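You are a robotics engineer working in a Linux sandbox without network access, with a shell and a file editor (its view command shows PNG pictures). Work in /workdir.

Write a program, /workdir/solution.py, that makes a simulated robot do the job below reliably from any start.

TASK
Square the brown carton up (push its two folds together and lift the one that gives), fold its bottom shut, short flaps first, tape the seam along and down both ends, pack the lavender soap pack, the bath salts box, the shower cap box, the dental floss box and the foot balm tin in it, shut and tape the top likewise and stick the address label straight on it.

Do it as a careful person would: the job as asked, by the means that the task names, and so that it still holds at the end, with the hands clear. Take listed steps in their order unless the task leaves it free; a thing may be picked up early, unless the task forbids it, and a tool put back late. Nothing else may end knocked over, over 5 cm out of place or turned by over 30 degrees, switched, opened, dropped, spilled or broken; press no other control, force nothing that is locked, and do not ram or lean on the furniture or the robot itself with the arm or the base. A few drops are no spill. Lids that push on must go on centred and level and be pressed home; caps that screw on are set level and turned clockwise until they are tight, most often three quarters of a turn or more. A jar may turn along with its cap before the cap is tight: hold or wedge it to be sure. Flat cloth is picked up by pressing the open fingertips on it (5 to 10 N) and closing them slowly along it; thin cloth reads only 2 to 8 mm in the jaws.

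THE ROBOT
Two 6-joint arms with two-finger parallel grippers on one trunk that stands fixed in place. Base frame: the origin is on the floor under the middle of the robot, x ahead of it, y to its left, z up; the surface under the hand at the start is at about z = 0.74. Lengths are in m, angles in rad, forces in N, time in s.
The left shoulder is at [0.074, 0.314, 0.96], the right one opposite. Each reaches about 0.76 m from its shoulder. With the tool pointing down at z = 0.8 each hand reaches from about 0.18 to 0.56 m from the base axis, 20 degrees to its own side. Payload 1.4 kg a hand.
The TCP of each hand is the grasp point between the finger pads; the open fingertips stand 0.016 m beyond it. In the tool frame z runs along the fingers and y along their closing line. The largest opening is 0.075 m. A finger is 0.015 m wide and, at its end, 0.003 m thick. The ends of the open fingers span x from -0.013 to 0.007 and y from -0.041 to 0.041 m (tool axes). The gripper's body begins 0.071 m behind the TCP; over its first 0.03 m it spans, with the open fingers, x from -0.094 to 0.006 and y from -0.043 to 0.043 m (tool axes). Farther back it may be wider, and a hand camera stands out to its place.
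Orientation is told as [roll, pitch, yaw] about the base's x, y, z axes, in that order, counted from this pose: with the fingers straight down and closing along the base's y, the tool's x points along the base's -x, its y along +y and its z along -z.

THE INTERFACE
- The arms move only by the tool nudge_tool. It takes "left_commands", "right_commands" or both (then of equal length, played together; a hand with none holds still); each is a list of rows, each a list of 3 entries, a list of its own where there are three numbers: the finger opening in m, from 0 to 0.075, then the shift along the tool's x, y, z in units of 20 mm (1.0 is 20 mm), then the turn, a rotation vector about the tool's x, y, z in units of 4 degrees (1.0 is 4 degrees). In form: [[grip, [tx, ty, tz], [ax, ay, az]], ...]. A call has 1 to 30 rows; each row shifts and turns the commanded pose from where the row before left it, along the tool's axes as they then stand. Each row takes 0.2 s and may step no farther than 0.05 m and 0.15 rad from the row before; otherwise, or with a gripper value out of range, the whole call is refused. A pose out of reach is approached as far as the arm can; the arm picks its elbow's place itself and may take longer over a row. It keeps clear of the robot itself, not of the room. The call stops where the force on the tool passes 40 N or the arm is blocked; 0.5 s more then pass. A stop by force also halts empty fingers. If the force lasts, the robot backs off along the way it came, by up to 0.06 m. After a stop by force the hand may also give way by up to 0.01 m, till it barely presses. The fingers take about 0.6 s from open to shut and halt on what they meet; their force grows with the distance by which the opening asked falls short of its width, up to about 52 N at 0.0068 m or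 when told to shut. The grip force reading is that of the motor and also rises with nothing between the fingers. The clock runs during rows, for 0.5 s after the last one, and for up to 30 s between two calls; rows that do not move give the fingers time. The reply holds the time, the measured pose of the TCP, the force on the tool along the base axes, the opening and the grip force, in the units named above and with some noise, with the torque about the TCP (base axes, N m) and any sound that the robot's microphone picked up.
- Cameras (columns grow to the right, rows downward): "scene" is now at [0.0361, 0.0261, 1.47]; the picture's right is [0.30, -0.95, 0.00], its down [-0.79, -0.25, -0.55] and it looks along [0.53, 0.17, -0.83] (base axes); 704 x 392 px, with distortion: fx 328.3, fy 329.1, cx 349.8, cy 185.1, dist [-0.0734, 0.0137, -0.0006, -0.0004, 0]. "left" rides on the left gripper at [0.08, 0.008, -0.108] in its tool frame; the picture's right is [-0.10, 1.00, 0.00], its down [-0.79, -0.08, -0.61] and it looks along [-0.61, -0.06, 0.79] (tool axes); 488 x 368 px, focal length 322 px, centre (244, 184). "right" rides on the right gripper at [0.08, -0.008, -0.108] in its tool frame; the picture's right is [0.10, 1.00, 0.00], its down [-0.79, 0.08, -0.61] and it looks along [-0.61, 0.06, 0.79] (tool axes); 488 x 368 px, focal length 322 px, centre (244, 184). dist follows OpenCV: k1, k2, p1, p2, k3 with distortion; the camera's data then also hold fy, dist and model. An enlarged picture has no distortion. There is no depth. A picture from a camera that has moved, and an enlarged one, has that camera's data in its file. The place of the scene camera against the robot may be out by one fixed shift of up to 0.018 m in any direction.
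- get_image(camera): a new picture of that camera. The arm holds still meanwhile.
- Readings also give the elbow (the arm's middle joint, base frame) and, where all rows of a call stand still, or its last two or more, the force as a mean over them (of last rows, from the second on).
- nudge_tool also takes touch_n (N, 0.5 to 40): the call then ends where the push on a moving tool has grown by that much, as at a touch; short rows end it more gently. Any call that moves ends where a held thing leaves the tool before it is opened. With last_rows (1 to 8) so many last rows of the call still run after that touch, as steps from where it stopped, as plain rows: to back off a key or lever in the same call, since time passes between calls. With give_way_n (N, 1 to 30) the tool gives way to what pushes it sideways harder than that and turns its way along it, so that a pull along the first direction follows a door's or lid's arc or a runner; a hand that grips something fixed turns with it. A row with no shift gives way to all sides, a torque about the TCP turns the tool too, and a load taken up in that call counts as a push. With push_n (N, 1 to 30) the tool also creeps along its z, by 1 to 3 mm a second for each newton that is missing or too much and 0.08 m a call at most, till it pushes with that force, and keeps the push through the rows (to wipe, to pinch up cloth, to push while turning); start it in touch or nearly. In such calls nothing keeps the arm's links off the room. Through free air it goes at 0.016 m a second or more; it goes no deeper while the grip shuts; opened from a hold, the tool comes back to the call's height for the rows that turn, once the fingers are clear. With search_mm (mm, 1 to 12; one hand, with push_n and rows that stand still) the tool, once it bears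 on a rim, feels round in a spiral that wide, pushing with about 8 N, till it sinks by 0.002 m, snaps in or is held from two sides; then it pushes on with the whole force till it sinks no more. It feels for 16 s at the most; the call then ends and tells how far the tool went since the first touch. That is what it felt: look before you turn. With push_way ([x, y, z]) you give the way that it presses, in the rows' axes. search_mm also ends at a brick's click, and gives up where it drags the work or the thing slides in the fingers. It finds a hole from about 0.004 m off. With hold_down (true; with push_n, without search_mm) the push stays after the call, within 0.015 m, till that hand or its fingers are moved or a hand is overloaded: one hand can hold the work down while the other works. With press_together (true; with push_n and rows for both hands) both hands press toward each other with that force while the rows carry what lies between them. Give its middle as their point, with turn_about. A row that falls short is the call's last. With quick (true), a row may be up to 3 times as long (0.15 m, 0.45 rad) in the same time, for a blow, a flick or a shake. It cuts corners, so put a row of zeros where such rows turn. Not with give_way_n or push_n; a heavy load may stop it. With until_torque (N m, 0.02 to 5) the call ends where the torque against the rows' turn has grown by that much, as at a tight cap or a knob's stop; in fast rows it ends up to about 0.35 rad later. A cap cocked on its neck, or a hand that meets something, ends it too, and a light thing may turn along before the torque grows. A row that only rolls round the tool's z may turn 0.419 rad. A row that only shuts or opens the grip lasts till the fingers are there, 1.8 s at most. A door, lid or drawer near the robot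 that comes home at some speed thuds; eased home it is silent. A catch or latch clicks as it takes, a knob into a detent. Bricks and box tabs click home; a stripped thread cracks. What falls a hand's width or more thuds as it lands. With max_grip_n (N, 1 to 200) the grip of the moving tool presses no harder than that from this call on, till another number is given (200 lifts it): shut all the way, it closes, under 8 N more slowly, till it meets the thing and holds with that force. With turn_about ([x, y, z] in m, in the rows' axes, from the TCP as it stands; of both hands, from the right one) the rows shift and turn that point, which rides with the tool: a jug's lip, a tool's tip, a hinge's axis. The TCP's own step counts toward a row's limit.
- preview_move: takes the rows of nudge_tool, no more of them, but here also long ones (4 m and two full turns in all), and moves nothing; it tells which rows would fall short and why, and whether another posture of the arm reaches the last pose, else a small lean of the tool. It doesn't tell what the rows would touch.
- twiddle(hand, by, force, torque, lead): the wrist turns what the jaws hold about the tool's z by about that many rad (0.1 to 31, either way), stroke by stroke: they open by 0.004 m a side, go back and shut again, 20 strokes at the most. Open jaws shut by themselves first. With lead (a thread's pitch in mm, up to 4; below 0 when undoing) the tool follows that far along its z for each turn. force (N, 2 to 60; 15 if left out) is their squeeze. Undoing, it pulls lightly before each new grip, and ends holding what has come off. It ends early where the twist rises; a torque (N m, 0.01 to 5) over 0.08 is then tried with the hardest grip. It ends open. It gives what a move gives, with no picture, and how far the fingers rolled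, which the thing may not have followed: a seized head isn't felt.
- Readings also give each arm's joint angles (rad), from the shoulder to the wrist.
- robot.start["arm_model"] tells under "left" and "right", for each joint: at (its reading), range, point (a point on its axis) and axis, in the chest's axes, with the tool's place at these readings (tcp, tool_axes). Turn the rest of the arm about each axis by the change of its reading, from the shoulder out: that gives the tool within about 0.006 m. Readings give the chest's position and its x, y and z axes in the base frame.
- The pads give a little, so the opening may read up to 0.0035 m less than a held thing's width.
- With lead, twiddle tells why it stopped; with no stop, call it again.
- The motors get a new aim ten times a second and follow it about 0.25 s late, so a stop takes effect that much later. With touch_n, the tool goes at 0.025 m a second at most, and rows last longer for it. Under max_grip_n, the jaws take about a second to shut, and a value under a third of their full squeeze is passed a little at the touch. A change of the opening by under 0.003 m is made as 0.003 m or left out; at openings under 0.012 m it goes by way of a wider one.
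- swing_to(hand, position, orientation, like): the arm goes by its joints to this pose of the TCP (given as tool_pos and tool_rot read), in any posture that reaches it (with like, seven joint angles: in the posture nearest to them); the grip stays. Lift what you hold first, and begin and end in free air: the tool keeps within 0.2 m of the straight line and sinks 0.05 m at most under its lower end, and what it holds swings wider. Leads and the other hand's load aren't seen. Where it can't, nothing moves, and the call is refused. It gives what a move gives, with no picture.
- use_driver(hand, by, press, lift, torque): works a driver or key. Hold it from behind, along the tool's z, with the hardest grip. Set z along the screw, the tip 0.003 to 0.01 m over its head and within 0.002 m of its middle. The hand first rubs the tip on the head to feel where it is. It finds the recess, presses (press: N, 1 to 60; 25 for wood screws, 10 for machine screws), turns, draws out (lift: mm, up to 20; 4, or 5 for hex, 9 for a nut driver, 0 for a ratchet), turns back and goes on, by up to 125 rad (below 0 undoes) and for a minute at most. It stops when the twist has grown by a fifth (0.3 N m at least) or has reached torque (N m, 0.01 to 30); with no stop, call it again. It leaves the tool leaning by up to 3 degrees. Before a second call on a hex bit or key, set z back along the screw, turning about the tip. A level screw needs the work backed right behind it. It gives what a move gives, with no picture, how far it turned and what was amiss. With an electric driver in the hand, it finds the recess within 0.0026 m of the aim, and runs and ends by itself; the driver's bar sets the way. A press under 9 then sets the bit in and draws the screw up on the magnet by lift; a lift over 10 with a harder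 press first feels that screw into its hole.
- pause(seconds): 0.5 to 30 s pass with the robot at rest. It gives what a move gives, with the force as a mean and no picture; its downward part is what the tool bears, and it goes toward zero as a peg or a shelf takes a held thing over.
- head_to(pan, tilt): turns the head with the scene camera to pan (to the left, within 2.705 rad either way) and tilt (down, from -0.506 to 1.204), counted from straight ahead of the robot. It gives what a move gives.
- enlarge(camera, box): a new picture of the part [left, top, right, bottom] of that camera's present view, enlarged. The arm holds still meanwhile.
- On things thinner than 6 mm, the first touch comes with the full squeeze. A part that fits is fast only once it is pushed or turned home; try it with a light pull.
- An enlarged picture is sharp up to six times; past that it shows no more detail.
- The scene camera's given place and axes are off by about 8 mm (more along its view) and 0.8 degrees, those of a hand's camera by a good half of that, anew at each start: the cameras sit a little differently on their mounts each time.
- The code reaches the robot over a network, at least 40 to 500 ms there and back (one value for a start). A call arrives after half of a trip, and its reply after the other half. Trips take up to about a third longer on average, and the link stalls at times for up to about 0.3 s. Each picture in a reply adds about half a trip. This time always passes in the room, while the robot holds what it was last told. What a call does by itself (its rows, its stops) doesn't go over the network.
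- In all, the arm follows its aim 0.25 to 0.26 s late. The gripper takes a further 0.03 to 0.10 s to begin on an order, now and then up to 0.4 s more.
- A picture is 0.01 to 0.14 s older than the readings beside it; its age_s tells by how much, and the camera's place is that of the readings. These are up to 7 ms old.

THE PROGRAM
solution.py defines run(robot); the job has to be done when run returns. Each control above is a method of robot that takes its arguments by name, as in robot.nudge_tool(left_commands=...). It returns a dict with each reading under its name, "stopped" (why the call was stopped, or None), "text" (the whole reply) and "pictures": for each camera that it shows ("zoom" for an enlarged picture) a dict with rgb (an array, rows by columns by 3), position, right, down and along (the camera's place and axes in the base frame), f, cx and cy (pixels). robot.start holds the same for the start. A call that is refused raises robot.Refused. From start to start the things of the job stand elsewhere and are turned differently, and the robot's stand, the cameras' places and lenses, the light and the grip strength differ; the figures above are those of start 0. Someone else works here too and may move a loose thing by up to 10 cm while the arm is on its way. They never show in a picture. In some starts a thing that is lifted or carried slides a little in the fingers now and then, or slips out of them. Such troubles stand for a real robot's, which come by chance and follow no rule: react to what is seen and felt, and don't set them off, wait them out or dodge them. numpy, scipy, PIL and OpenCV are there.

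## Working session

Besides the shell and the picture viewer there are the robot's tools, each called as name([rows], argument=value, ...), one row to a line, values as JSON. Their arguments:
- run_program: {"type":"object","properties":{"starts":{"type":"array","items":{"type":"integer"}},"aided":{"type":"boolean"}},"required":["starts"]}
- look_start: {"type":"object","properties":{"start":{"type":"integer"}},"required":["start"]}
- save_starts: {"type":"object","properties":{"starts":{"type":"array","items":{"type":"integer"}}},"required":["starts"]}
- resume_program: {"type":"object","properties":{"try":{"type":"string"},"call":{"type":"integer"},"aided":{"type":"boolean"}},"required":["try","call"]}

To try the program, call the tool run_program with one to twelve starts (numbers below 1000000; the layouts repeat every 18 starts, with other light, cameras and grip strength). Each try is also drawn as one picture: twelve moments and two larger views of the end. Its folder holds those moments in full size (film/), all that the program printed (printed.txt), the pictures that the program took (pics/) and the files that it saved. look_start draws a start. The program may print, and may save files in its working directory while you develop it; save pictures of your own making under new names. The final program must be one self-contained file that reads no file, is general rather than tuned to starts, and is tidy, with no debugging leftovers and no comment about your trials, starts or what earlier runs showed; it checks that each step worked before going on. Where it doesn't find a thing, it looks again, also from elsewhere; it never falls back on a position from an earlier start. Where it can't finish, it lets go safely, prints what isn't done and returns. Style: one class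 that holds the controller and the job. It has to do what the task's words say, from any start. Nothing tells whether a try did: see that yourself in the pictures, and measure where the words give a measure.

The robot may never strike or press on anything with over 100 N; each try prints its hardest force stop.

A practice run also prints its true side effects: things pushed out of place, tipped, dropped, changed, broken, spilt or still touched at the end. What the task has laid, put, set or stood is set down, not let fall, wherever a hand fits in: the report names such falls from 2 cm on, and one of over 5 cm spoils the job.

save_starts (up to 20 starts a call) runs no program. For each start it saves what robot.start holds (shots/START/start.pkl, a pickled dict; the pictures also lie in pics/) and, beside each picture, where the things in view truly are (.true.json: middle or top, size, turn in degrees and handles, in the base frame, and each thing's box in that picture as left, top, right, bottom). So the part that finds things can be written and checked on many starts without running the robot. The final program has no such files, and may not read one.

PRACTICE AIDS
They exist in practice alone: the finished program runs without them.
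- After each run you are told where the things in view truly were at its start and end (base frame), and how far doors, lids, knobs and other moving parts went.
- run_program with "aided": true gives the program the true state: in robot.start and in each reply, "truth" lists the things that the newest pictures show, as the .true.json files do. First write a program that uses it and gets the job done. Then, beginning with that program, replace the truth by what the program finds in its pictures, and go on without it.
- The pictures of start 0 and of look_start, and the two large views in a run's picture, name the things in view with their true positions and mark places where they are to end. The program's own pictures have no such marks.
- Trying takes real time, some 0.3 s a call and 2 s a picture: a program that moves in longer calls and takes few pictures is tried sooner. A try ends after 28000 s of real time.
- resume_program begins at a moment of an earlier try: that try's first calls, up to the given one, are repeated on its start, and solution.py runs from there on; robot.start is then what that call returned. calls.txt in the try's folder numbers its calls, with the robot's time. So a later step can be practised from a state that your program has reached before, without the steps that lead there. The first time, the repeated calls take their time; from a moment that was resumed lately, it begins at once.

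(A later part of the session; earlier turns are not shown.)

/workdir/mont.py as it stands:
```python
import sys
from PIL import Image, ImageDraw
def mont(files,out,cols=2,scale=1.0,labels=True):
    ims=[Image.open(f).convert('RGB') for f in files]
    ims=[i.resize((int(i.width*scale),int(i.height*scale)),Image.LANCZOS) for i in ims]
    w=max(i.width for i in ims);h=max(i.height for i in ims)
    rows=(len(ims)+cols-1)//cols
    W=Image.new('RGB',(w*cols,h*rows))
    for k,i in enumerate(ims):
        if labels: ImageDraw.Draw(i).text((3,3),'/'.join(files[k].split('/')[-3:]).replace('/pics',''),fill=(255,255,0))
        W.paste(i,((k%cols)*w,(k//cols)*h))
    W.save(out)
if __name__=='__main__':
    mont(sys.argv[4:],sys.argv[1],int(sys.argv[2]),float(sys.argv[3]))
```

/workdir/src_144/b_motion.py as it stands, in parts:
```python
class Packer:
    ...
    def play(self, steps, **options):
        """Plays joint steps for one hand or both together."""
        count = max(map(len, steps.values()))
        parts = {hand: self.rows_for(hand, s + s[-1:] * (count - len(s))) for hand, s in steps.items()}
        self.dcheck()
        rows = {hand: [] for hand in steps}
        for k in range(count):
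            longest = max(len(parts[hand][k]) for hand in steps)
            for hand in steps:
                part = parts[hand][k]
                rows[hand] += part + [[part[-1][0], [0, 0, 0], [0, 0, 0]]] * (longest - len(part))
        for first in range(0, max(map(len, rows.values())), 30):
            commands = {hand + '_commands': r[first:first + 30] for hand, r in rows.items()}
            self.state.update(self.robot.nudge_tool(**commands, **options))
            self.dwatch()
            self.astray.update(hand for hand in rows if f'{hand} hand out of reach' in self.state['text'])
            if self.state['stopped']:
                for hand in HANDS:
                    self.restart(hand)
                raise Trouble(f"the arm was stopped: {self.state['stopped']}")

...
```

```bash
cd /workdir && sed -n 1,175p src/c_finding.py
```

```text
    # ---------------------------------------------------------------- finding things

    def fit_room(self, picture):
        """The workplace's frame that fits the lines in a picture best, and how well (1 is perfect)."""
        logs = np.log(cv2.GaussianBlur(picture['rgb'], (0, 0), 1.2) + 4)
        signs = np.dstack([logs.mean(2) / 0.5, (logs[..., 0] - logs[..., 2]) / 0.1])
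        signs[picture['clear'] < 1] = np.nan
        grid = np.arange(-1.2, 1.2, 0.005)
        plan = sample(signs, project(picture, vec(grid[:, None], grid, TABLE)), np.nan)
        points, outward, kinds = np.hstack([np.broadcast_arrays(np.linspace(a, b, count),
                                                                1j * (a - b) / abs(a - b), kind)
                                            for a, b, count, kind in TABLE_LINES])

        def beside(x, y, yaw, gap):
            cells = (x + 1j * y + np.exp(1j * yaw * DEG) * (points + gap * outward)) / 0.005 + 240.5 + 240.5j
            return plan[(*(np.clip(part, 0, 479).astype(int) for part in (cells.real, cells.imag)),
                         kinds.real.astype(int))]

        def rating(*frame, gaps=(0.006, 0.016)):
            steps = [beside(*frame, gap) - beside(*frame, -gap) for gap in gaps]
            return np.nan_to_num(np.clip(steps, -1, 1)).mean((0, -1))

        frames = vec(*np.meshgrid(np.arange(0.2, 0.8, 0.02), np.arange(-0.5, 0.5, 0.02), np.arange(-60, 61, 4)))
        rates = np.array([rating(*part.reshape(-1, 3).T[..., None], gaps=[0.02]) for part in frames])
        likely, leeway = frames.reshape(-1, 3)[np.argsort(-rates.ravel())[:4]], vec(0.03, 0.03, 5)
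        frame, rate = max((self.search(rating, np.c_[one - leeway, one + leeway]) for one in likely),
                          key=lambda fit: fit[1])
        return flat_pose(*frame), rate / max(np.isfinite(beside(*frame, 0.016) - beside(*frame, -0.016)).mean(), 0.65)

    def on_table(self, points):
        """How far points lie within the table's open edges."""
        x, y, _ = np.moveaxis(apply(inv(self.table), points), -1, 0)
        return np.minimum(x - TABLE_FRONT, TABLE_LEFT - y)

    def faces_column(self):
        """Tells whether the column stands where the arms work best, so that little room is left."""
        return self.table[1, 3] < -0.1

    def locate(self, name, picture, shape=None):
        """The pose of a thing on the table, or None. Goods that have been gripped may have fallen onto another face."""
        if name not in GOODS:
            misfit, T = self.match(name, picture, LOOKS[name][3] if shape is None else shape)
        else:
            faces = ([0, 1, 2], [0, 2, 1], [1, 2, 0]) if name in self.homes else ()
            sizes = [self.sizes[name]] + [GOODS[name][face] for face in faces]
            fits = [self.match(name, picture, hull_of(name, size)) for size in sizes]
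            best = np.argmin([1.4 * misfit + 0.01 if k else misfit for k, (misfit, _) in enumerate(fits)])
            misfit, T = fits[best]
            if misfit < 0.06:
                self.sizes[name] = sizes[best]
            if best: print('?face', name, r1(sizes[best]), r1([f[0] for f in fits]))
        self.misfit = misfit
        return T if misfit < (0.03 if name == 'label' else 0.06) else None

    def match(self, name, picture, shape):
        """The misfit and the pose with which a shape (points of its hull) best covers a patch of a thing's colour."""
        hue, spread, levels, _ = LOOKS[name]
        hues, saturation, light = colours(picture['rgb'])
        rows, columns = np.indices(light.shape)
        ground, spots = (on_level(picture, vec(columns, rows), TABLE + z) for z in (0, shape[:, 2].max()))
        inside = (np.maximum(self.on_table(ground), self.on_table(spots)) > -0.04) & (picture['clear'] > 0)
        inside &= block_distance(self.room['furniture'][0], spots) > -0.06
        inside &= apply(inv(self.table), spots)[..., 0] < TABLE_BACK + 0.035
        if name == 'label':
            strength = np.exp(light - np.median(light[inside & (saturation < 0.25)])) * (saturation < 0.3)
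        else:
            strength = saturation * (np.abs(wrap(hues - hue)) < spread) * ((saturation < 0.78) | (name != 'carton'))
        area, fits = cv2.contourArea(cv2.convexHull(shape[:, :2].astype(np.float32))), []
        link = int(picture['f'] * (0.06 if name == 'gun' else 0.006) / (picture['pose'][2, 3] - TABLE)) + 1
        for level in levels:
            mask = cv2.morphologyEx((inside & (strength > level)).astype(np.uint8), cv2.MORPH_OPEN, np.ones((3, 3)))
            count, groups, stats, _ = cv2.connectedComponentsWithStats(cv2.dilate(mask, np.ones((link, link))))
            for group in 1 + np.argsort(-stats[1:, cv2.CC_STAT_AREA])[:8]:
                pixels = cv2.convexHull(cv2.findNonZero(mask * (groups == group)))[:, 0]
                covered = cv2.contourArea(spots[pixels[:, 1], pixels[:, 0], :2].astype(np.float32))
                if 0.3 < covered / area < 3.5:
                    T, misfit, plain = fit_hull(picture, pixels.astype(float), shape)
                    fits.append((misfit / np.sqrt(area) + 0.03 * (1 - plain), T))
        misfit, T = min(fits, key=lambda fit: fit[0], default=(1, None))
        return misfit, T if T is None else self.right_way_round(name, picture, light, T)

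    def right_way_round(self, name, picture, light, T):
        """Turns a pose round where the dark mark lies at the other end: the carton's slots, the label's feeder."""
        if name == 'carton':
            marks = vec(np.linspace(-0.047, -0.023, 25)[:, None], np.r_[-0.115:-0.06:0.005, 0.06:0.115:0.005], 0.008)
        elif name == 'label':
            marks = vec(np.linspace(-0.046, -0.034, 7)[:, None], np.linspace(-0.025, 0.025, 40), FEEDER_TOP)
        else:
            return T

        def mark(T):
            pixels = project(picture, apply(T, marks))
            values = np.where(sample(picture['clear'], pixels) > 0.99, sample(light, pixels), np.nan)
            if name == 'label':
                return np.nan_to_num(np.abs(np.diff(values))).mean()
            return np.nan_to_num(values[:-10] + values[10:] - 2 * values[5:-5]).mean(1).max()

        return max(T, T @ spun(Z, 180), key=mark)

    def put(self, name, T):
        self.things[name] = T
        if name == 'carton':
            self.carton = lying(*T[:2, 3], yaw_of(T))
        else:
            self.room[name] = placed(T, SHAPES.get(name) or [box_of(self.sizes[name])])

    def views(self, name):
        """Pictures in which to look for a thing: where it was, then all over the table, then from the hands."""
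        spots = apply(self.table, vec(-0.08, vec(-0.2, 0.2, -0.6), 0))
        if name in self.things:
            yield self.scene_picture(place(self.things[name]), 0.24 if name in ('carton', 'gun') else 0.15)
            spots = np.vstack([place(self.things[name]), spots])
        self.park(*HANDS)
        for spot in spots:
            yield self.scene_picture(spot, 0.28)
        for spot in spots:
            hand = 'left' if spot[1] > 0 else 'right'
            for q in self.viewpoints(hand, spot, 2):
                self.travel(hand, forward(hand, q))
                yield self.hand_picture(hand)
            self.park(hand)

    def find(self, name):
        """The pose of a thing on the table, from new pictures."""
        for picture in self.views(name):
            T = self.locate(name, picture)
            if T is not None:
                self.put(name, T)
                self.dfound(name, picture)
                if picture['hand']:
                    self.park(picture['hand'])
                return T
        raise Trouble(f'the {name} is nowhere to be seen')

    def still_there(self, name, hand):
        """Takes a close look from the hand that is about to take a thing, and tells whether it lies as expected.

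        Where that look does not show one of the goods well, the hand makes way for the scene camera and comes back.
        """
        part, offset = ('handle', moved(-0.088, HANDLE_Y, 0)) if name == 'gun' else (name, np.eye(4))
        before, size, hover = self.things[name] @ offset, self.sizes.get(name, Y), self.aimed(hand)

        def accepted(T, leeway):
            if T is None or self.sizes.get(name, Y) is not size:
                return False
            period = 1 if size[0] == size[1] else 90 if 0 < size[0] - size[1] < 0.006 else 180
            turn = wrap(yaw_of(T) - yaw_of(before), period)
            if np.linalg.norm(place(T) - place(before)) > leeway or abs(turn) > 12:
                return False
            self.put(name, flat_pose(*T[:2, 3], yaw_of(before) + turn) @ inv(offset))
            return True

        picture = self.hand_picture(hand)
        if accepted(close := self.locate(part, picture), 0.03):
            self.dfound(name, picture)
            return True
        print('?still', name, close is not None and r1(place(close) - place(before)), self.misfit)
        self.park(hand)
        if accepted(self.find(name) @ offset, 0.008) and close is None and name in GOODS:
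            self.travel(hand, hover)
            return True
        return False

    def find_room(self):
        table, rate = self.fit_room(self.scene_picture())
        print('!room', r1(table[:2, 3]), r1([yaw_of(table), rate * 100], 1))
        found = rate > 0.55 - 0.025 * self.failures
        if found:
            self.table, self.room['furniture'] = table, placed(table, FURNITURE)
        return found

    def look_round(self):
        """Finds the workplace, calibrates arms and cameras, and finds the things that it has not laid down itself."""
        self.park(*HANDS)
```

```bash
cd /workdir && P=runs/144_start153/pics; python3 mont.py v/a.png 4 0.62 $P/{631_zoom,633_right,642_zoom,644_right,651_left,654_zoom,655_left,665_zoom}.png; P=runs/144_start159/pics; ls $P | grep png | sort -n | tail -22 | tr '\n' ' '; awk '$2>500' runs/144_start159/calls.txt | sed 's/ s / /; s/nudge_tool/n/' | tr '\n' ';'; echo; ls runs/144_start155/pics | grep png | sort -n | awk -F_ '$1>400 && $1<560' | tr '\n' ' '; python3 mont.py v/b.png 4 0.5 $(ls $P/*.png | sort -t/ -k4 -n | tail -18 | head -12)
```

```text
195_left.png 204_zoom.png 207_right.png 216_zoom.png 219_right.png 228_zoom.png 231_right.png 240_zoom.png 242_right.png 248_left.png 251_zoom.png 252_left.png 255_left.png 353_zoom.png 354_zoom.png 357_zoom.png 361_zoom.png 364_zoom.png 367_zoom.png 371_zoom.png 374_zoom.png 377_zoom.png 194 519.3 n;195 519.4 get_image;196 521.9 n;197 523.1 n;198 526.5 n;199 527.4 n;200 528.6 n;201 530.0 n;202 533.2 n;203 533.9 swing_to;204 534.0 enlarge;205 542.7 n;206 542.7 get_image;207 545.0 n;208 546.3 n;209 548.1 n;210 552.4 n;211 552.4 get_image;212 554.1 n;213 557.5 n;214 557.5 enlarge;215 557.8 get_image;216 565.8 n;217 567.0 n;218 567.0 get_image;219 568.2 n;220 569.4 n;221 570.5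 n;222 571.7 n;223 572.9 n;224 574.0 n;225 575.2 n;226 576.4 n;227 577.6 n;228 578.8 n;229 580.0 n;230 581.1 n;231 582.3 n;232 583.5 n;233 584.7 n;234 585.8 n;235 587.1 n;236 588.2 n;237 589.5 n;238 590.7 n;239 591.9 n;240 593.0 n;241 594.4 n;242 595.6 n;243 596.8 n;244 598.1 n;245 599.2 n;246 600.4 n;247 601.6 n;248 602.8 n;249 603.9 n;250 605.1 n;251 606.3 n;252 607.4 n;253 608.7 n;254 609.9 n;255 611.0 n;256 612.2 n;257 613.3 n;258 614.5 n;259 615.7 n;260 616.8 n;261 618.0 n;262 619.2 n;263 620.4 n;264 622.6 n;265 626.5 n;266 628.0 n;267 629.1 n;268 630.3 n;269 631.5 n;270 632.6 n;271 633.8 n;272 635.0 n;273 636.1 n;274 637.3 n;275 638.5 n;276 639.8 n;277 641.0 n;278 642.1 n;279 643.4 n;280 644.5 n;281 645.7 n;282 646.9 n;283 648.0 n;284 649.2 n;285 650.4 n;286 651.6 n;287 652.9 n;288 654.1 n;289 655.3 n;290 656.7 n;291 657.8 n;292 659.0 n;293 660.2 n;294 661.3 n;295 662.5 n;296 663.7 n;297 664.8 n;298 666.0 n;299 667.2 n;300 668.3 n;301 670.7 n;302 672.8 n;303 677.5 n;304 678.2 swing_to;305 685.2 n;306 686.8 n;307 687.6 n;308 688.7 n;309 690.3 n;310 695.3 n;311 696.1 swing_to;312 696.1 enlarge;313 696.6 enlarge;314 708.4 n;315 709.5 n;316 709.6 enlarge;317 722.4 n;318 723.3 n;319 723.4 enlarge;320 736.0 n;321 736.9 n;322 737.0 enlarge;323 749.3 n;324 750.3 n;325 750.3 enlarge;326 763.3 n;327 764.3 n;328 764.3 enlarge;329 777.9 n;330 778.9 n;331 779.0 enlarge;332 792.5 n;333 793.4 n;334 793.5 enlarge;
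407_zoom.png 410_zoom.png 418_zoom.png 419_zoom.png 421_left.png 426_left.png 435_zoom.png 436_zoom.png 437_zoom.png 439_left.png 445_left.png 454_zoom.png 455_zoom.png 457_right.png 467_zoom.png 469_right.png 478_zoom.png 479_zoom.png 481_left.png 493_zoom.png 495_left.png 500_left.png 509_zoom.png 510_zoom.png 511_zoom.png 514_left.png 522_zoom.png 523_zoom.png 524_zoom.png 527_left.png 529_left.png 531_left.png 532_zoom.png 535_zoom.png 536_zoom.png 537_zoom.png 538_zoom.png 540_left.png 544_left.png 548_right.png 550_right.png 555_left.png 557_left.png 
```

View /workdir/v/a.png

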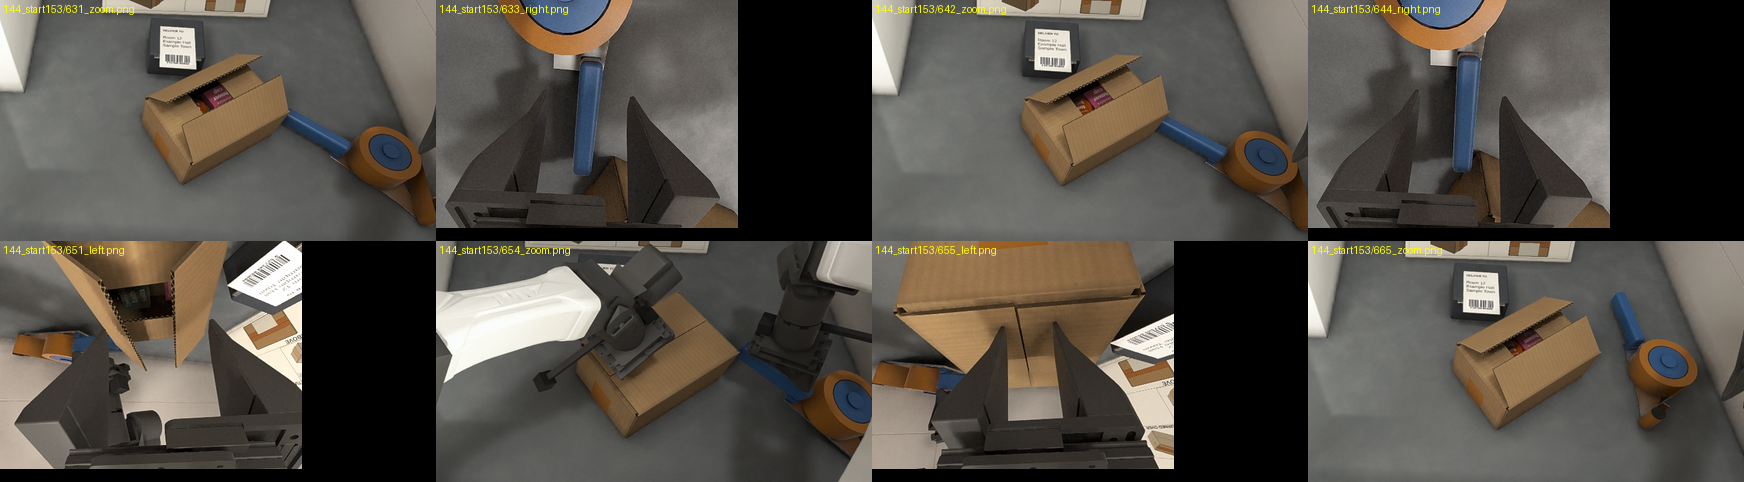

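View /workdir/v/b.png

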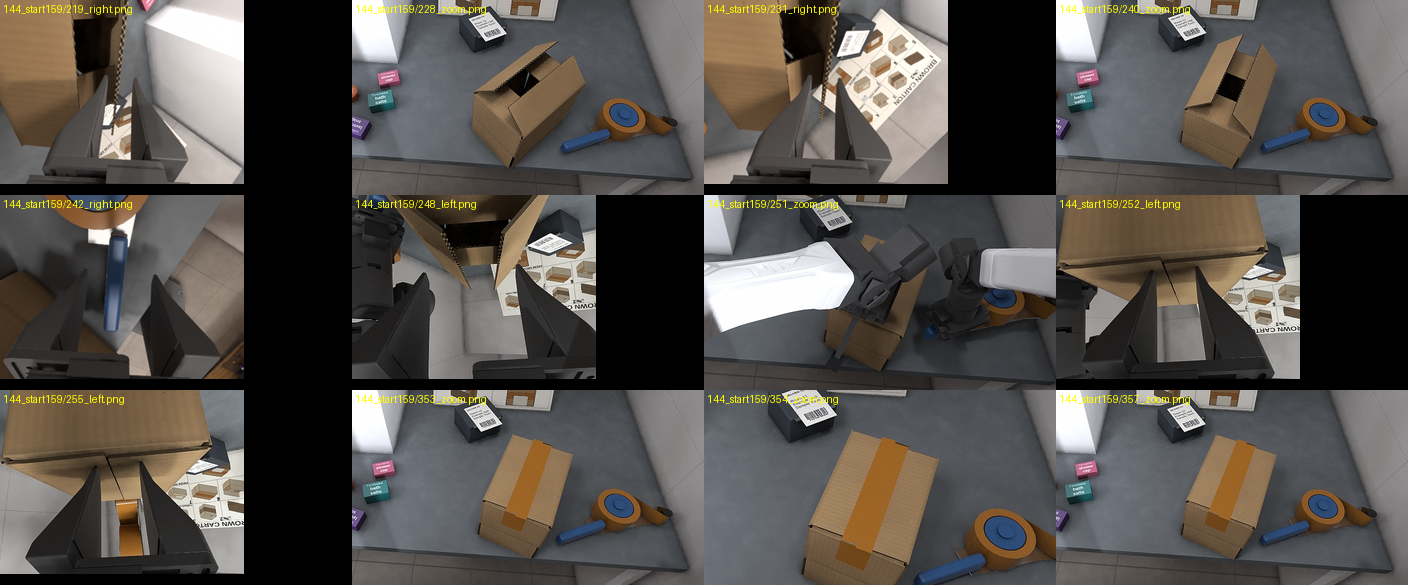

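```bash
cd /workdir && P=runs/144_start155/pics; python3 mont.py v/a.png 4 0.62 $P/{510_zoom,511_zoom,514_left,522_zoom,523_zoom,524_zoom,527_left,529_left,531_left,532_zoom,535_zoom,540_left}.png; awk '$1>455 && $1<495' runs/144_start155/calls.txt | sed 's/ s / /; s/nudge_tool/n/' | tr '\n' ';'; echo; cat src/g_pack.py; grep -n "GOODS =" -A4 src/a_head.py; grep -n "^PLATE\|^MAST\|CARRYING_RANGES\|^TAPING =\|^GUN_B" -A1 src/a_head.py;  grep -n "def carrying\|def hide_plate\|def around\|def fit_hull" -A16 src/a_head.py
```

```text
456 1041.4 n;457 1042.3 swing_to;458 1042.5 enlarge;459 1043.5 enlarge;460 1043.8 enlarge;461 1051.0 n;462 1051.2 get_image;463 1053.9 n;464 1059.8 n;465 1061.2 n;466 1062.9 n;467 1066.6 n;468 1067.5 swing_to;469 1068.8 n;470 1069.1 enlarge;471 1070.0 enlarge;472 1071.0 enlarge;473 1078.1 n;474 1079.1 n;475 1079.3 get_image;476 1081.2 n;477 1081.4 get_image;478 1088.0 n;479 1088.2 get_image;480 1088.6 enlarge;481 1093.5 n;482 1094.4 swing_to;483 1094.6 enlarge;484 1095.0 enlarge;485 1095.4 enlarge;486 1095.8 enlarge;487 1101.9 n;488 1102.1 get_image;489 1109.0 n;490 1110.7 n;491 1110.9 get_image;492 1114.2 n;493 1115.2 swing_to;494 1120.9 n;

    # ---------------------------------------------------------------- packing the goods

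    def spread_flaps(self):
        """Both hands reach into the carton and push its short flaps outward, out of the way of the packing."""
        first = self.flaps[UPPER, 1::2].max()
        start, end, height, angles = FLAP * np.sin(first * DEG) + 0.024, -0.03, 0.042, vec(first, first, -62)

        def ways(carton, inward, heights, *leans):
            return {hand: short_hinge(carton, hand) @ moved(0, inward, heights) @ leaning(*lean)
                    for hand, lean in zip(HANDS, (leans[:3], leans[3:]))}

        def rating(carton, *leans):
            poses = ways(carton, vec(start, start, end), vec(0.1, height, height), *leans)
            options = dict(ignore=(), opening=0,
                           more=placed(carton, carton_panels(90.0, [[0, angles] * 2, [0] * 4])[4:8]))
            room = np.minimum(self.rate('left', poses['left'], other=inverse('right', poses['right'])[0], **options),
                              self.rate('right', poses['right'], other=False, **options))
            return np.minimum(room, 0.012) - 5e-5 * (leans[1] + leans[4])[:, 0]

        leans = self.arrange(rating, [(-180, 180), (0, 35), (-180, 180)] * 2, 0.004)
        keys = [(start, 0.1), (start, height), (end, height), (end, height), (start, height), (start, 0.1)]
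        inward, heights = glide(keys, (5, 10, 15, 6, 4))
        forces = np.r_[np.zeros(8), np.linspace(0, 3.6, 7), np.full(15, 3.6), np.linspace(2, 0, 3), np.zeros(7)]
        poses = ways(self.carton, inward, heights, *leans)
        pushes = {hand: np.outer(forces, short_hinge(self.carton, hand)[:3, :3] @ vec(0, -0.9, -0.4)) for hand in HANDS}
        for hand in HANDS:
            self.travel(hand, poses[hand][-1], 0)
        self.confirm()
        for part in (slice(0, 30), slice(30, 40)):
            self.play({hand: self.steps(hand, poses[hand][part], push=pushes[hand][part]) for hand in HANDS})
            self.rep('spread', 0.2)
        self.flaps[UPPER, 1::2] = -15
        self.look_over(8)

    def stowing_rate(self, carton, size, spot, along, tilt, *way):
        """The room that the left hand has as it sets one of the goods down in the carton."""
        walls = []
        for wall, half in enumerate([LENGTH / 2, WIDTH / 2] * 2):
            frame, flap = wall_frame(self.shear, wall), flap_frame(self.shear, wall, self.flaps[UPPER, wall])
            walls += placed(carton, [block((-half, -0.06, -0.05), (half, 0, HINGE[wall % 2]), frame),
                                     block((-half, -0.06, 0), (half, CARD / 2, FLAP), flap)])
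        things = way_in(carton, size, spot, vec(0, 0.1, 0.2, 0.32, 0.45, 0.6, 0.8, 1), *way)
        middle, half = box_of(size * (vec(0.8, 0.8, 1) if size[0] == size[1] else 1))
        poses, options = things @ goods_grasp(size, along, tilt), dict(opening=size[1] + 0.01, other=False)
        corners, packed = apply(things @ middle, CORNERS * half), placed(carton, self.packed.values())
        room = np.min([self.rate('left', poses, {'table', *GOODS}, more=walls, **options),
                       self.rate('left', poses[:, :2], set(self.room), more=packed, **options) + 0.004]
                      + [block_distance(wall, corners).min((-1, -2)) + 0.002 for wall in walls], 0)
        askew = np.abs(way[0]) + np.abs(way[1]) + 2 * np.abs(way[2]) + 0.2 * np.abs(way[5])
        return np.minimum(room, 0.012) - 5e-5 * askew[:, 0]

    def packing_rate(self, carton, side=None):
        """How well the carton stands for the left arm, with a given side (or either) of it away from that arm."""
        way = place(carton) - vec(0.06, 0.3, 0)
        turn = yaw_of(carton) + 90 * (side or 1) - np.arctan2(way[..., 1], way[..., 0]) / DEG
        askew, rim = np.abs(wrap(turn, 360 if side else 180)), rim_of(carton, vec(0.114, 0.079, 0.05))
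        apart = [0.1 * (block_distance(self.room[name][0], rim).min(-1) - 0.02) for name in GOODS if name in self.room]
        reach = np.abs(np.hypot(way[..., 0], way[..., 1]) - 0.475)
        return np.min([0.0005 * (22 - askew), 0.01 - 0.2 * np.maximum(reach - 0.055, 0)] + apart, 0).ravel()

    def picking_rate(self, name, thing, grasp, opening):
        return self.rate('left', around(thing @ grasp), ('table', name), opening=opening, other=False,
                         more=self.panels()[:8])

    def laying_rate(self, name, size, spot, grasp):
        """The room for one of the goods at a spot on the table, and for the hand that lays and takes it there."""
        points, carton = apply(spot, box_points(size)), placed(self.carton, [self.hull()])[0]
        return np.min([self.picking_rate(name, spot, grasp, OPEN),
                       self.picking_rate(name, spot, goods_grasp(size, 0, 25), OPEN),
                       self.free_space(points, (name,)) - 0.01, block_distance(carton, points).min((-1, -2)) - 0.02,
                       self.on_table(points).min((-1, -2)) - 0.01], 0)

    def shift(self, name, places=GOODS_PLACES):
        """Takes one of the goods in whatever way there is room for, and sets it down where there is more."""
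        size, thing = self.sizes[name], self.things[name]

        def grasp(turn, askew, tilt):
            return spun(Z, askew) @ turned_grasp(size, turn, 0, tilt, 90 if size[0] < 0.065 else 180)

        def rating(turn, askew, tilt, *spot):
            here = self.picking_rate(name, thing, grasp(turn, askew, tilt), OPEN)
            there = self.laying_rate(name, size, flat_pose(*spot), grasp(turn, askew, tilt))
            return (np.minimum(here, there).clip(None, 0.015) + 0.2 * there.clip(None, 0.03)
                    - (3e-4 * np.abs(askew) + 2e-5 * np.abs(tilt))[:, 0])

        choice, rate = self.search(rating, [(-180, 180), (-15, 15), (-30, 47), *places], 0.015)
        print('!shift', name, np.round(choice, 2), r1([rate]))
        self.demand(rate, f'take the {name}')
        self.take('left', name, grasp(*choice[:3]), OPEN)
        self.lay('left', flat_pose(*choice[3:]))
        self.park('left')

    def lay_flat(self, name):
        """Lays flat one of the goods that stands on its end, where it would be in the way of the flaps."""
        size, thing = GOODS[name], self.things[name]

        def upended(turn):
            return spun(Z, 180 * (turn > 0)) @ pose(vec(0, -size[2], size[0]) / 2, np.column_stack([-Z, -X, Y]))

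        def rating(turn, tilt, *spot):
            grasp = goods_grasp(size, -0.6, tilt)
            return np.minimum(self.picking_rate(name, thing @ upended(turn), grasp, OPEN),
                              self.laying_rate(name, size, flat_pose(*spot), grasp))

        (turn, tilt, *spot), rate = self.search(rating, [(-1, 1), (35, 47), *GOODS_PLACES], 0.005)
        print('!flat', name, np.round([turn, tilt, *spot], 2), r1([rate]))
        if rate < 0:
            return self.shift(name)
        self.take('left', name, upended(turn) @ goods_grasp(size, -0.6, tilt), OPEN)
        self.lay('left', flat_pose(*spot) @ inv(upended(turn)))
        self.sizes[name] = size
        self.park('left')

    def pack(self, name):
        """Packs a thing in the row along the wall that lies away from the left arm. Each row has a wall of its own."""
        if name in self.packed:
            return
        if self.flaps[UPPER, 1::2].max() > -2:
            self.spread_flaps()
        row = next(row for row in ROWS if name in row)
        side = next((np.sign(T[1, 3]) * (1 if other in row else -1) for other, (T, _) in self.packed.items()), None)
        self.arrange(lambda carton, spare: self.packing_rate(carton + 0 * spare[..., None, None], side),
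                     [(0, 1)], 0.004, 360 if side else 180)

        def rating(turn, along, tilt, *way):
            picking = self.picking_rate(name, self.things[name], turned_grasp(size, turn, along, tilt), opening)
            stowing = self.stowing_rate(self.carton, size, row[name], along, tilt, *way)
            return np.minimum(stowing, picking - 0.004) + 0.05 * np.minimum(picking, 0.025)

        for attempt in range(3):
            self.find(name)
            for _ in range(3):
                if self.sizes[name][2] > 0.055:
                    self.lay_flat(name)
                    self.find(name)
            size, opening = self.sizes[name], min(self.sizes[name][1] + 0.024, OPEN)
            ranges = PACKING_RANGES[:2] + [(-35, 35) if size[0] == size[1] else (-8, 8)] + PACKING_RANGES[3:]
            (turn, along, tilt, *way), rate = self.search(rating, [(-180, 180)] + ranges, 0.005)
            print('!pack', name, np.round([turn, along, tilt, *way], 2), r1([rate]))
            if rate > 0.003 - 0.004 * attempt or attempt == 2:
                break
            if rate > self.search(partial(self.stowing_rate, self.carton, size, row[name]), ranges)[1] - 0.003:
                break
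            self.shift(name)
        self.demand(rate, f'pack the {name}')
        self.take('left', name, turned_grasp(size, turn, along, tilt), opening)
        shares = np.r_[np.linspace(1, 0.2, 9), 0.13, 0.08, 0.04, 0.015, 0, -0.005]
        poses = way_in(self.carton, size, row[name], shares, *way) @ goods_grasp(size, along, tilt)
        self.travel('left', poses[0])
        self.rep('over', 0, C=floor_of(self.carton)); self.dheld(name)
        self.glance('left')
        self.dheld(name)
        for first, last in ((0, 4), (4, 7), (7, 10), (10, 15)):
            self.check_grip('left')
            self.follow('left', poses[first:last])
            lag = np.linalg.norm(place(self.tool('left') - poses[last - 1]))
            print('!lag', r1(place(inv(floor_of(self.carton)) @ self.tool('left') - inv(floor_of(self.carton)) @ poses[last - 1])), end='')
            if lag > 0.012 * (1 + self.failures):
                self.follow('left', poses[last - 1::-1])
                raise Trouble(f'the hand catches on the carton with the {name}')
        self.rep('down', 0, C=floor_of(self.carton))
        self.load['left'] = None
        self.release('left', min(self.state['left_grip_width'] + 0.011, OPEN))
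        self.follow('left', poses[-2::-1])
        if not self.lies_in_carton(name):
            self.find(name)
            raise Trouble(f'the {name} is not in the carton')

    def views_inside(self):
        self.look_over()
        yield self.scene_picture(place(self.carton), 0.18)
        for q in self.viewpoints('left', place(self.carton), 3, 20):
            self.travel('left', forward('left', q))
            yield self.hand_picture('left')

    def lies_in_carton(self, name):
        """Looks for a thing's colour on the carton's floor, and notes the thing as packed where it shows."""
        hue, spread, levels, _ = LOOKS[name]
        points = vec(np.arange(-0.11, 0.11, 0.002)[:, None], np.arange(-0.074, 0.075, 0.002), self.sizes[name][2])
        for picture in self.views_inside():
            floor, (hues, saturation, _) = floor_of(self.carton), colours(picture['rgb'])
            alike = (np.abs(wrap(hues - hue)) < spread) * (saturation > levels[1]) * picture['clear']
            seen = sample(alike, project(picture, apply(floor, points))) > 0.9
            t = self.truth(name); print('!in', picture['hand'], seen.sum(), seen.any() and r1(points[seen].mean(0)), t and (r1(apply(inv(floor),t['centre'])),t['yaw'],t['tilt']))
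            if seen.sum() > 100:
                spot = floor @ moved(*points[seen].mean(0)[:2], 0)
                self.packed[name], = placed(inv(self.carton) @ spot, [box_of(self.sizes[name])])
                self.weight += 0.5
                return True
        return False
469:GOODS = {'lavender soap pack': vec(0.075, 0.05, 0.028), 'bath salts box': vec(0.07, 0.045, 0.038),
470-         'shower cap box': vec(0.062, 0.045, 0.022), 'dental floss box': vec(0.05, 0.045, 0.02),
471-         'foot balm tin': vec(0.051, 0.051, 0.025)}
472-ROWS = [{'lavender soap pack': 0.048, 'bath salts box': -0.05},
473-        {'shower cap box': 0.066, 'dental floss box': -0.072, 'foot balm tin': -0.006}]
259:PLATE, MAST = block((-0.2, -0.41, 0.855), (0.15, 0.41, 0.895)), block((-0.1, -0.05, 0.89), (0.05, 0.05, 1.55))
260-# The robot refuses any command that takes these balls round a hand or a wrist into these parts of its trunk.
--
390:GUN_BLOCKS = [block((-.1535, -.029, 0), (-.03, -.007, .047)), block((-.018, -.046, 0), (.09, .062, .058)),
391-              block((.09, -.0625, 0), (.1535, -.015, .058))]
392:GUN_BALLS = np.array([(x, HANDLE_Y, .029, .02) for x in (-.138, -.11, -.08, -.05)]
393-                     + [(.036 + .04 * np.cos(a), .008 + .04 * np.sin(a), z, .018)
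--
397:TAPING = moved(-0.036, HANDLE_Y, 0.007) @ leaning(0, 15, 180)
398:CARRYING_RANGES = [(-0.09, -0.055), (10, 45)]
399-
438:def around(grasp):
439-    """The poses from which a hand comes to a grasp, and to which it lifts what it has taken."""
440-    return joined(lifted(grasp, HOVER), raised(grasp, vec(0, 0.04, 0.08)))
441-
442-
443:def carrying(along, tilt):
444-    """A grasp for moving the gun on the table, with the camera over the handle."""
445-    return moved(along, HANDLE_Y, 0.007) @ leaning(0, tilt)
446-
447-
448-def corner_grip(wall, end, height, tilt):
449-    """The tool at one end of a long flap, reaching in through the slot between the flaps."""
450-    return flap_frame(90.0, wall, 0.0) @ flap_grip(end * CORNER_GRIP, height, end, 180 - tilt)
451-
452-
453-def roller_push(seam, along, upward):
454-    force = np.multiply(seam[..., :3, 0], along[..., None]) + upward[..., None] * Z
455-    return np.concatenate(np.broadcast_arrays(force, apply(inv(TAPING), ROLLER)), -1)
456-
457-
458-def counter_push(seam, along, down):
459-    """The push of the hand that holds the carton down while the roller pushes it along."""
--
593:def fit_hull(picture, pixels, shape):
594-    """The pose on the table at which a convex shape covers some pixels, the misfit, and the share in plain view."""
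595-    top, eye, ways = TABLE + shape[:, 2].max(), place(picture['pose']), ring(0, 0, 0, 1, 48)
596-    reach = on_level(picture, pixels, top) @ ways.T
597-    ends = pixels[reach.argmax(0)]
598-    outward = unit(project(picture, on_level(picture, ends, top) + 0.002 * ways) - ends)
599-    plain = sample(picture['clear'], ends[:, None] + outward[:, None] * vec(2, 4)[:, None]).min(1) > 0.99
600-    spots = np.tile(np.r_[on_level(picture, pixels, top).mean(0)[:2], 0], (360, 1))
601-    levers = np.column_stack([ways[:, :2], np.ones(48)])
602-    for scale in (1, 0.02, 0.008, 0.004, 0.002):
603-        points = apply(flat_pose(spots[:, 0], spots[:, 1], np.arange(360) - 180), shape) - eye
604-        miss = reach.max(0) - ((eye + points * (top - eye[2]) / points[..., 2:]) @ ways.T).max(1) - spots[:, 2:]
605-        weights = np.where(plain | (miss > 0), 1, 0.002) / (1 + (miss / scale) ** 2)
606-        normal = np.einsum('ni,ij,ik->njk', weights, levers, levers) + np.diag([0.01, 0.01, 12])
607-        spots += np.linalg.solve(normal, ((weights * miss) @ levers - 12 * spots * Z)[..., None])[..., 0]
608-    misfit = (np.minimum(np.abs(miss), 0.03) * (plain | (miss > 0))).sum(1) / max(plain.sum(), 1)
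609-    misfit += np.abs(spots[:, 2]) / 2
--
649:def hide_plate(picture):
650-    """Marks the robot's plate as being in the way of a picture."""
651-    points = rim_of(*PLATE, 21)
652-    points = points[apply(inv(picture['pose']), points)[:, 2] > 0.01]
653-    if len(points):
654-        cv2.fillConvexPoly(picture['clear'], cv2.convexHull(project(picture, points).astype(np.int32)), 0)
655-    return picture
656-
657-
658-def outline(picture, blocks, spacing=0.008):
659-    """Points on the outline of some blocks: the block's number, the point in it, and the outward way in the picture."""
660-    numbers, points, normals, pixels = [], [], [], []
661-    for number, (T, half) in enumerate(blocks):
662-        eye = apply(inv(T), picture['pose'][:3, 3])
663-        for axis in np.flatnonzero(half > 0.005):
664-            b, c = (axis + 1) % 3, (axis + 2) % 3
665-            for sb, sc in ((1, 1), (1, -1), (-1, 1), (-1, -1)):
```

View /workdir/v/a.png

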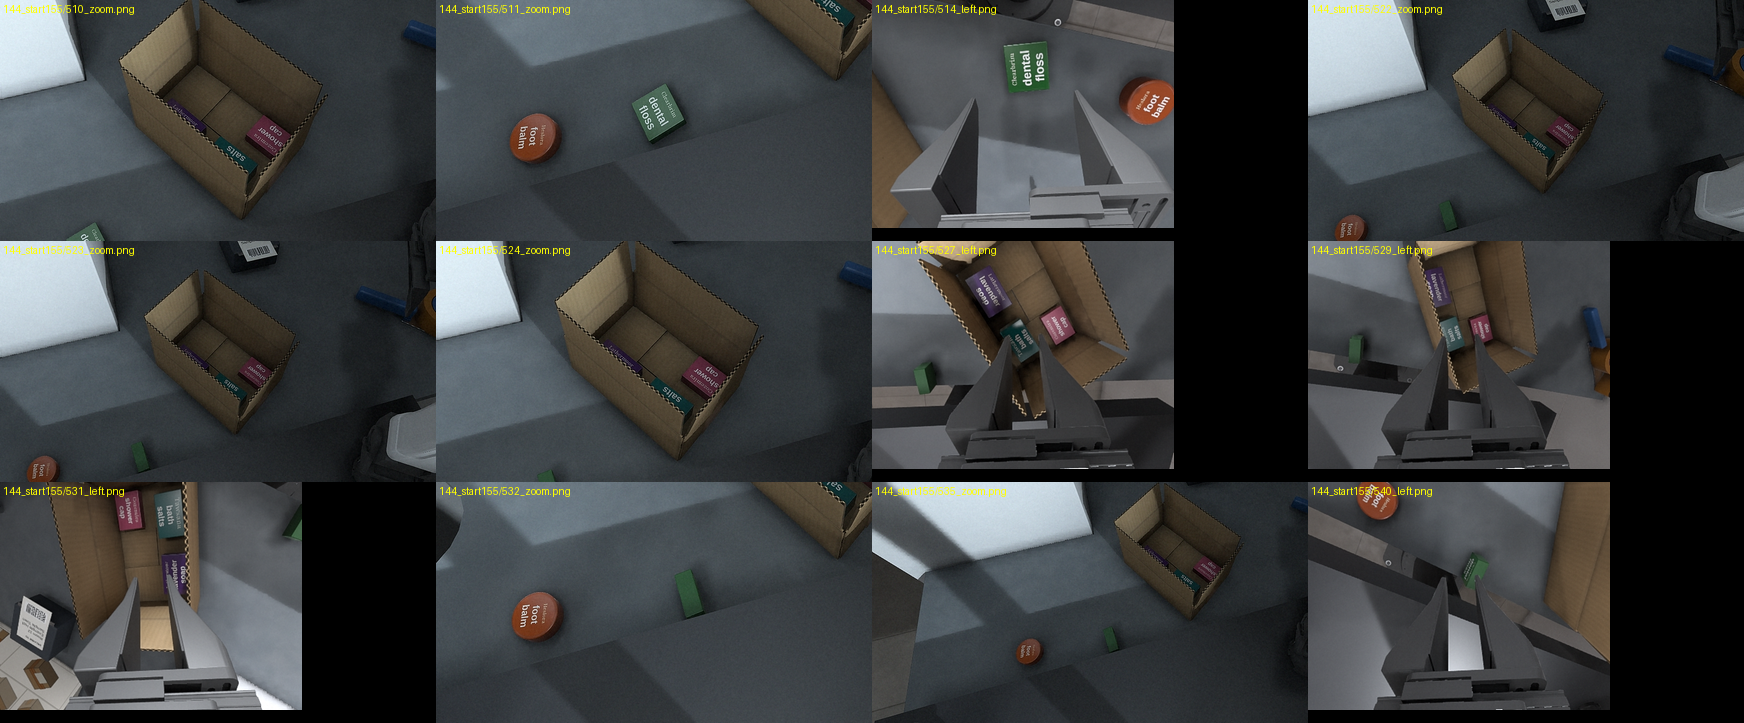

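```bash
cd /workdir && sed -n 1,47p dry.py | cut -c1-260; ls shots | tr '\n' ' '
```

```text
"dry run of solution.py on a perfect, contact-free robot: dry.py [-q] start..."
import glob,json,sys,pickle,numpy as np,runpy,os,io,contextlib,traceback
os.environ['OMP_NUM_THREADS']='1'
os.makedirs('/tmp/dry',exist_ok=True);os.chdir('/tmp/dry');g=runpy.run_path(os.environ.get('SOL','/workdir/solution.py'));globals().update({k:v for k,v in g.items() if not k.startswith('__')})
CORNER={0:(598,213),1:(560,60),2:(490,250),3:(608,225),4:(603,58),5:(552,113),6:(471,-239),7:(517,217),8:(602,103),9:(491,183),10:(551,44),11:(507,56),12:(559,145),13:(552,47),14:(542,47),15:(642,222),16:(543,74),17:(510,88)}
def truths(i):
    out={}
    for j in [i]+list(range(i%18,200,18)):
        for f in sorted(glob.glob(f'/workdir/shots/{j}/pics/*.true.json'),reverse=True):
            t=json.load(open(f));t=t if isinstance(t,list) else [v for v in t.values() if isinstance(v,list)][0]
            for x in t:
                if 'centre' in x: out.setdefault(x['name'],x)
    return out
class Dry:
    class Refused(Exception): pass
    def __init__(s,i):
        s.i=i;s.start=pickle.load(open('/workdir/shots/%s/start.pkl'%(i if i<36 else i%18),'rb'));s.pics=s.start['pictures']
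        s.T={h:pose(s.start[h+'_tool_pos'],Rotation.from_euler('xyz',s.start[h+'_tool_rot']).as_matrix()@DOWN) for h in HANDS}
        if 'STATE' in g:
            import base64;d=pickle.loads(base64.b64decode(STATE));s.T=dict(d['command'])
            for h in HANDS:s.start[h+'_grip_width']=d['opening'][h]
        s.n=0;s.start.update(s.rep())
    def rep(s):
        r={"stopped":None,"text":"(rip"}
        for h in HANDS: r[h+'_tool_pos']=list(s.T[h][:3,3]);r[h+'_tool_rot']=list(Rotation.from_matrix(s.T[h][:3,:3]@DOWN).as_euler('xyz'))
        return r
    def nudge_tool(s,**k):
        s.n+=1;r={}
        for h in HANDS:
            for gq,t,a in k.get(h+'_commands',[]): s.T[h]=s.T[h]@pose(np.array(t)*.02,from_rotvec(np.array(a)*4*DEG));r[h+'_grip_width']=max(gq,.069*(gq==.056),0 if any(f.name=='stick_label' for f in traceback.extract_stack()) else .003)
        return {**s.rep(),**r}
    def pause(s,**k): return s.rep()
    head_to=preview_move=swing_to=pause
def look_round(s):
    if s.table is not None: return s.park(*HANDS)
    i=s.robot.i;s.park(*HANDS);f=f'/workdir/lay/{i%18}.pkl'
    if os.path.exists(f):
        d=pickle.load(open(f,'rb'));s.table=d['table'];s.errors=d.get('errors',s.errors);[s.restart(h) for h in HANDS]
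        for n,T in d['things'].items(): s.put(n,T)
    else:
        s.table=flat_pose(*vec(*CORNER[i%18])/1e3,-45*(i%18==6));T=truths(i)
        for n in [*THINGS,'carton']:
            t=T.get({'carton':'brown carton','gun':'blue tape gun','label':'address label'}.get(n,n))
            if t is None: F=s.table@{'label':moved(.12,-.37,0),'gun':moved(-.08,-.6,0),'carton':moved(-.1,-.25,0)@spun(Z,-90)}.get(n,moved(-.1,.3,0))
            else: F=flat_pose(*t['centre'][:2],t['yaw']);F=F@moved(.075,0,0) if n=='carton' else F@spun(Z,90) if n=='label' else F
            s.put(n,F)
    s.room['furniture']=placed(s.table,FURNITURE)
0 1 10 11 12 13 14 15 16 17 18 19 2 20 21 22 23 24 25 26 27 28 29 3 30 31 32 33 34 35 4 5 6 7 8 9 
```

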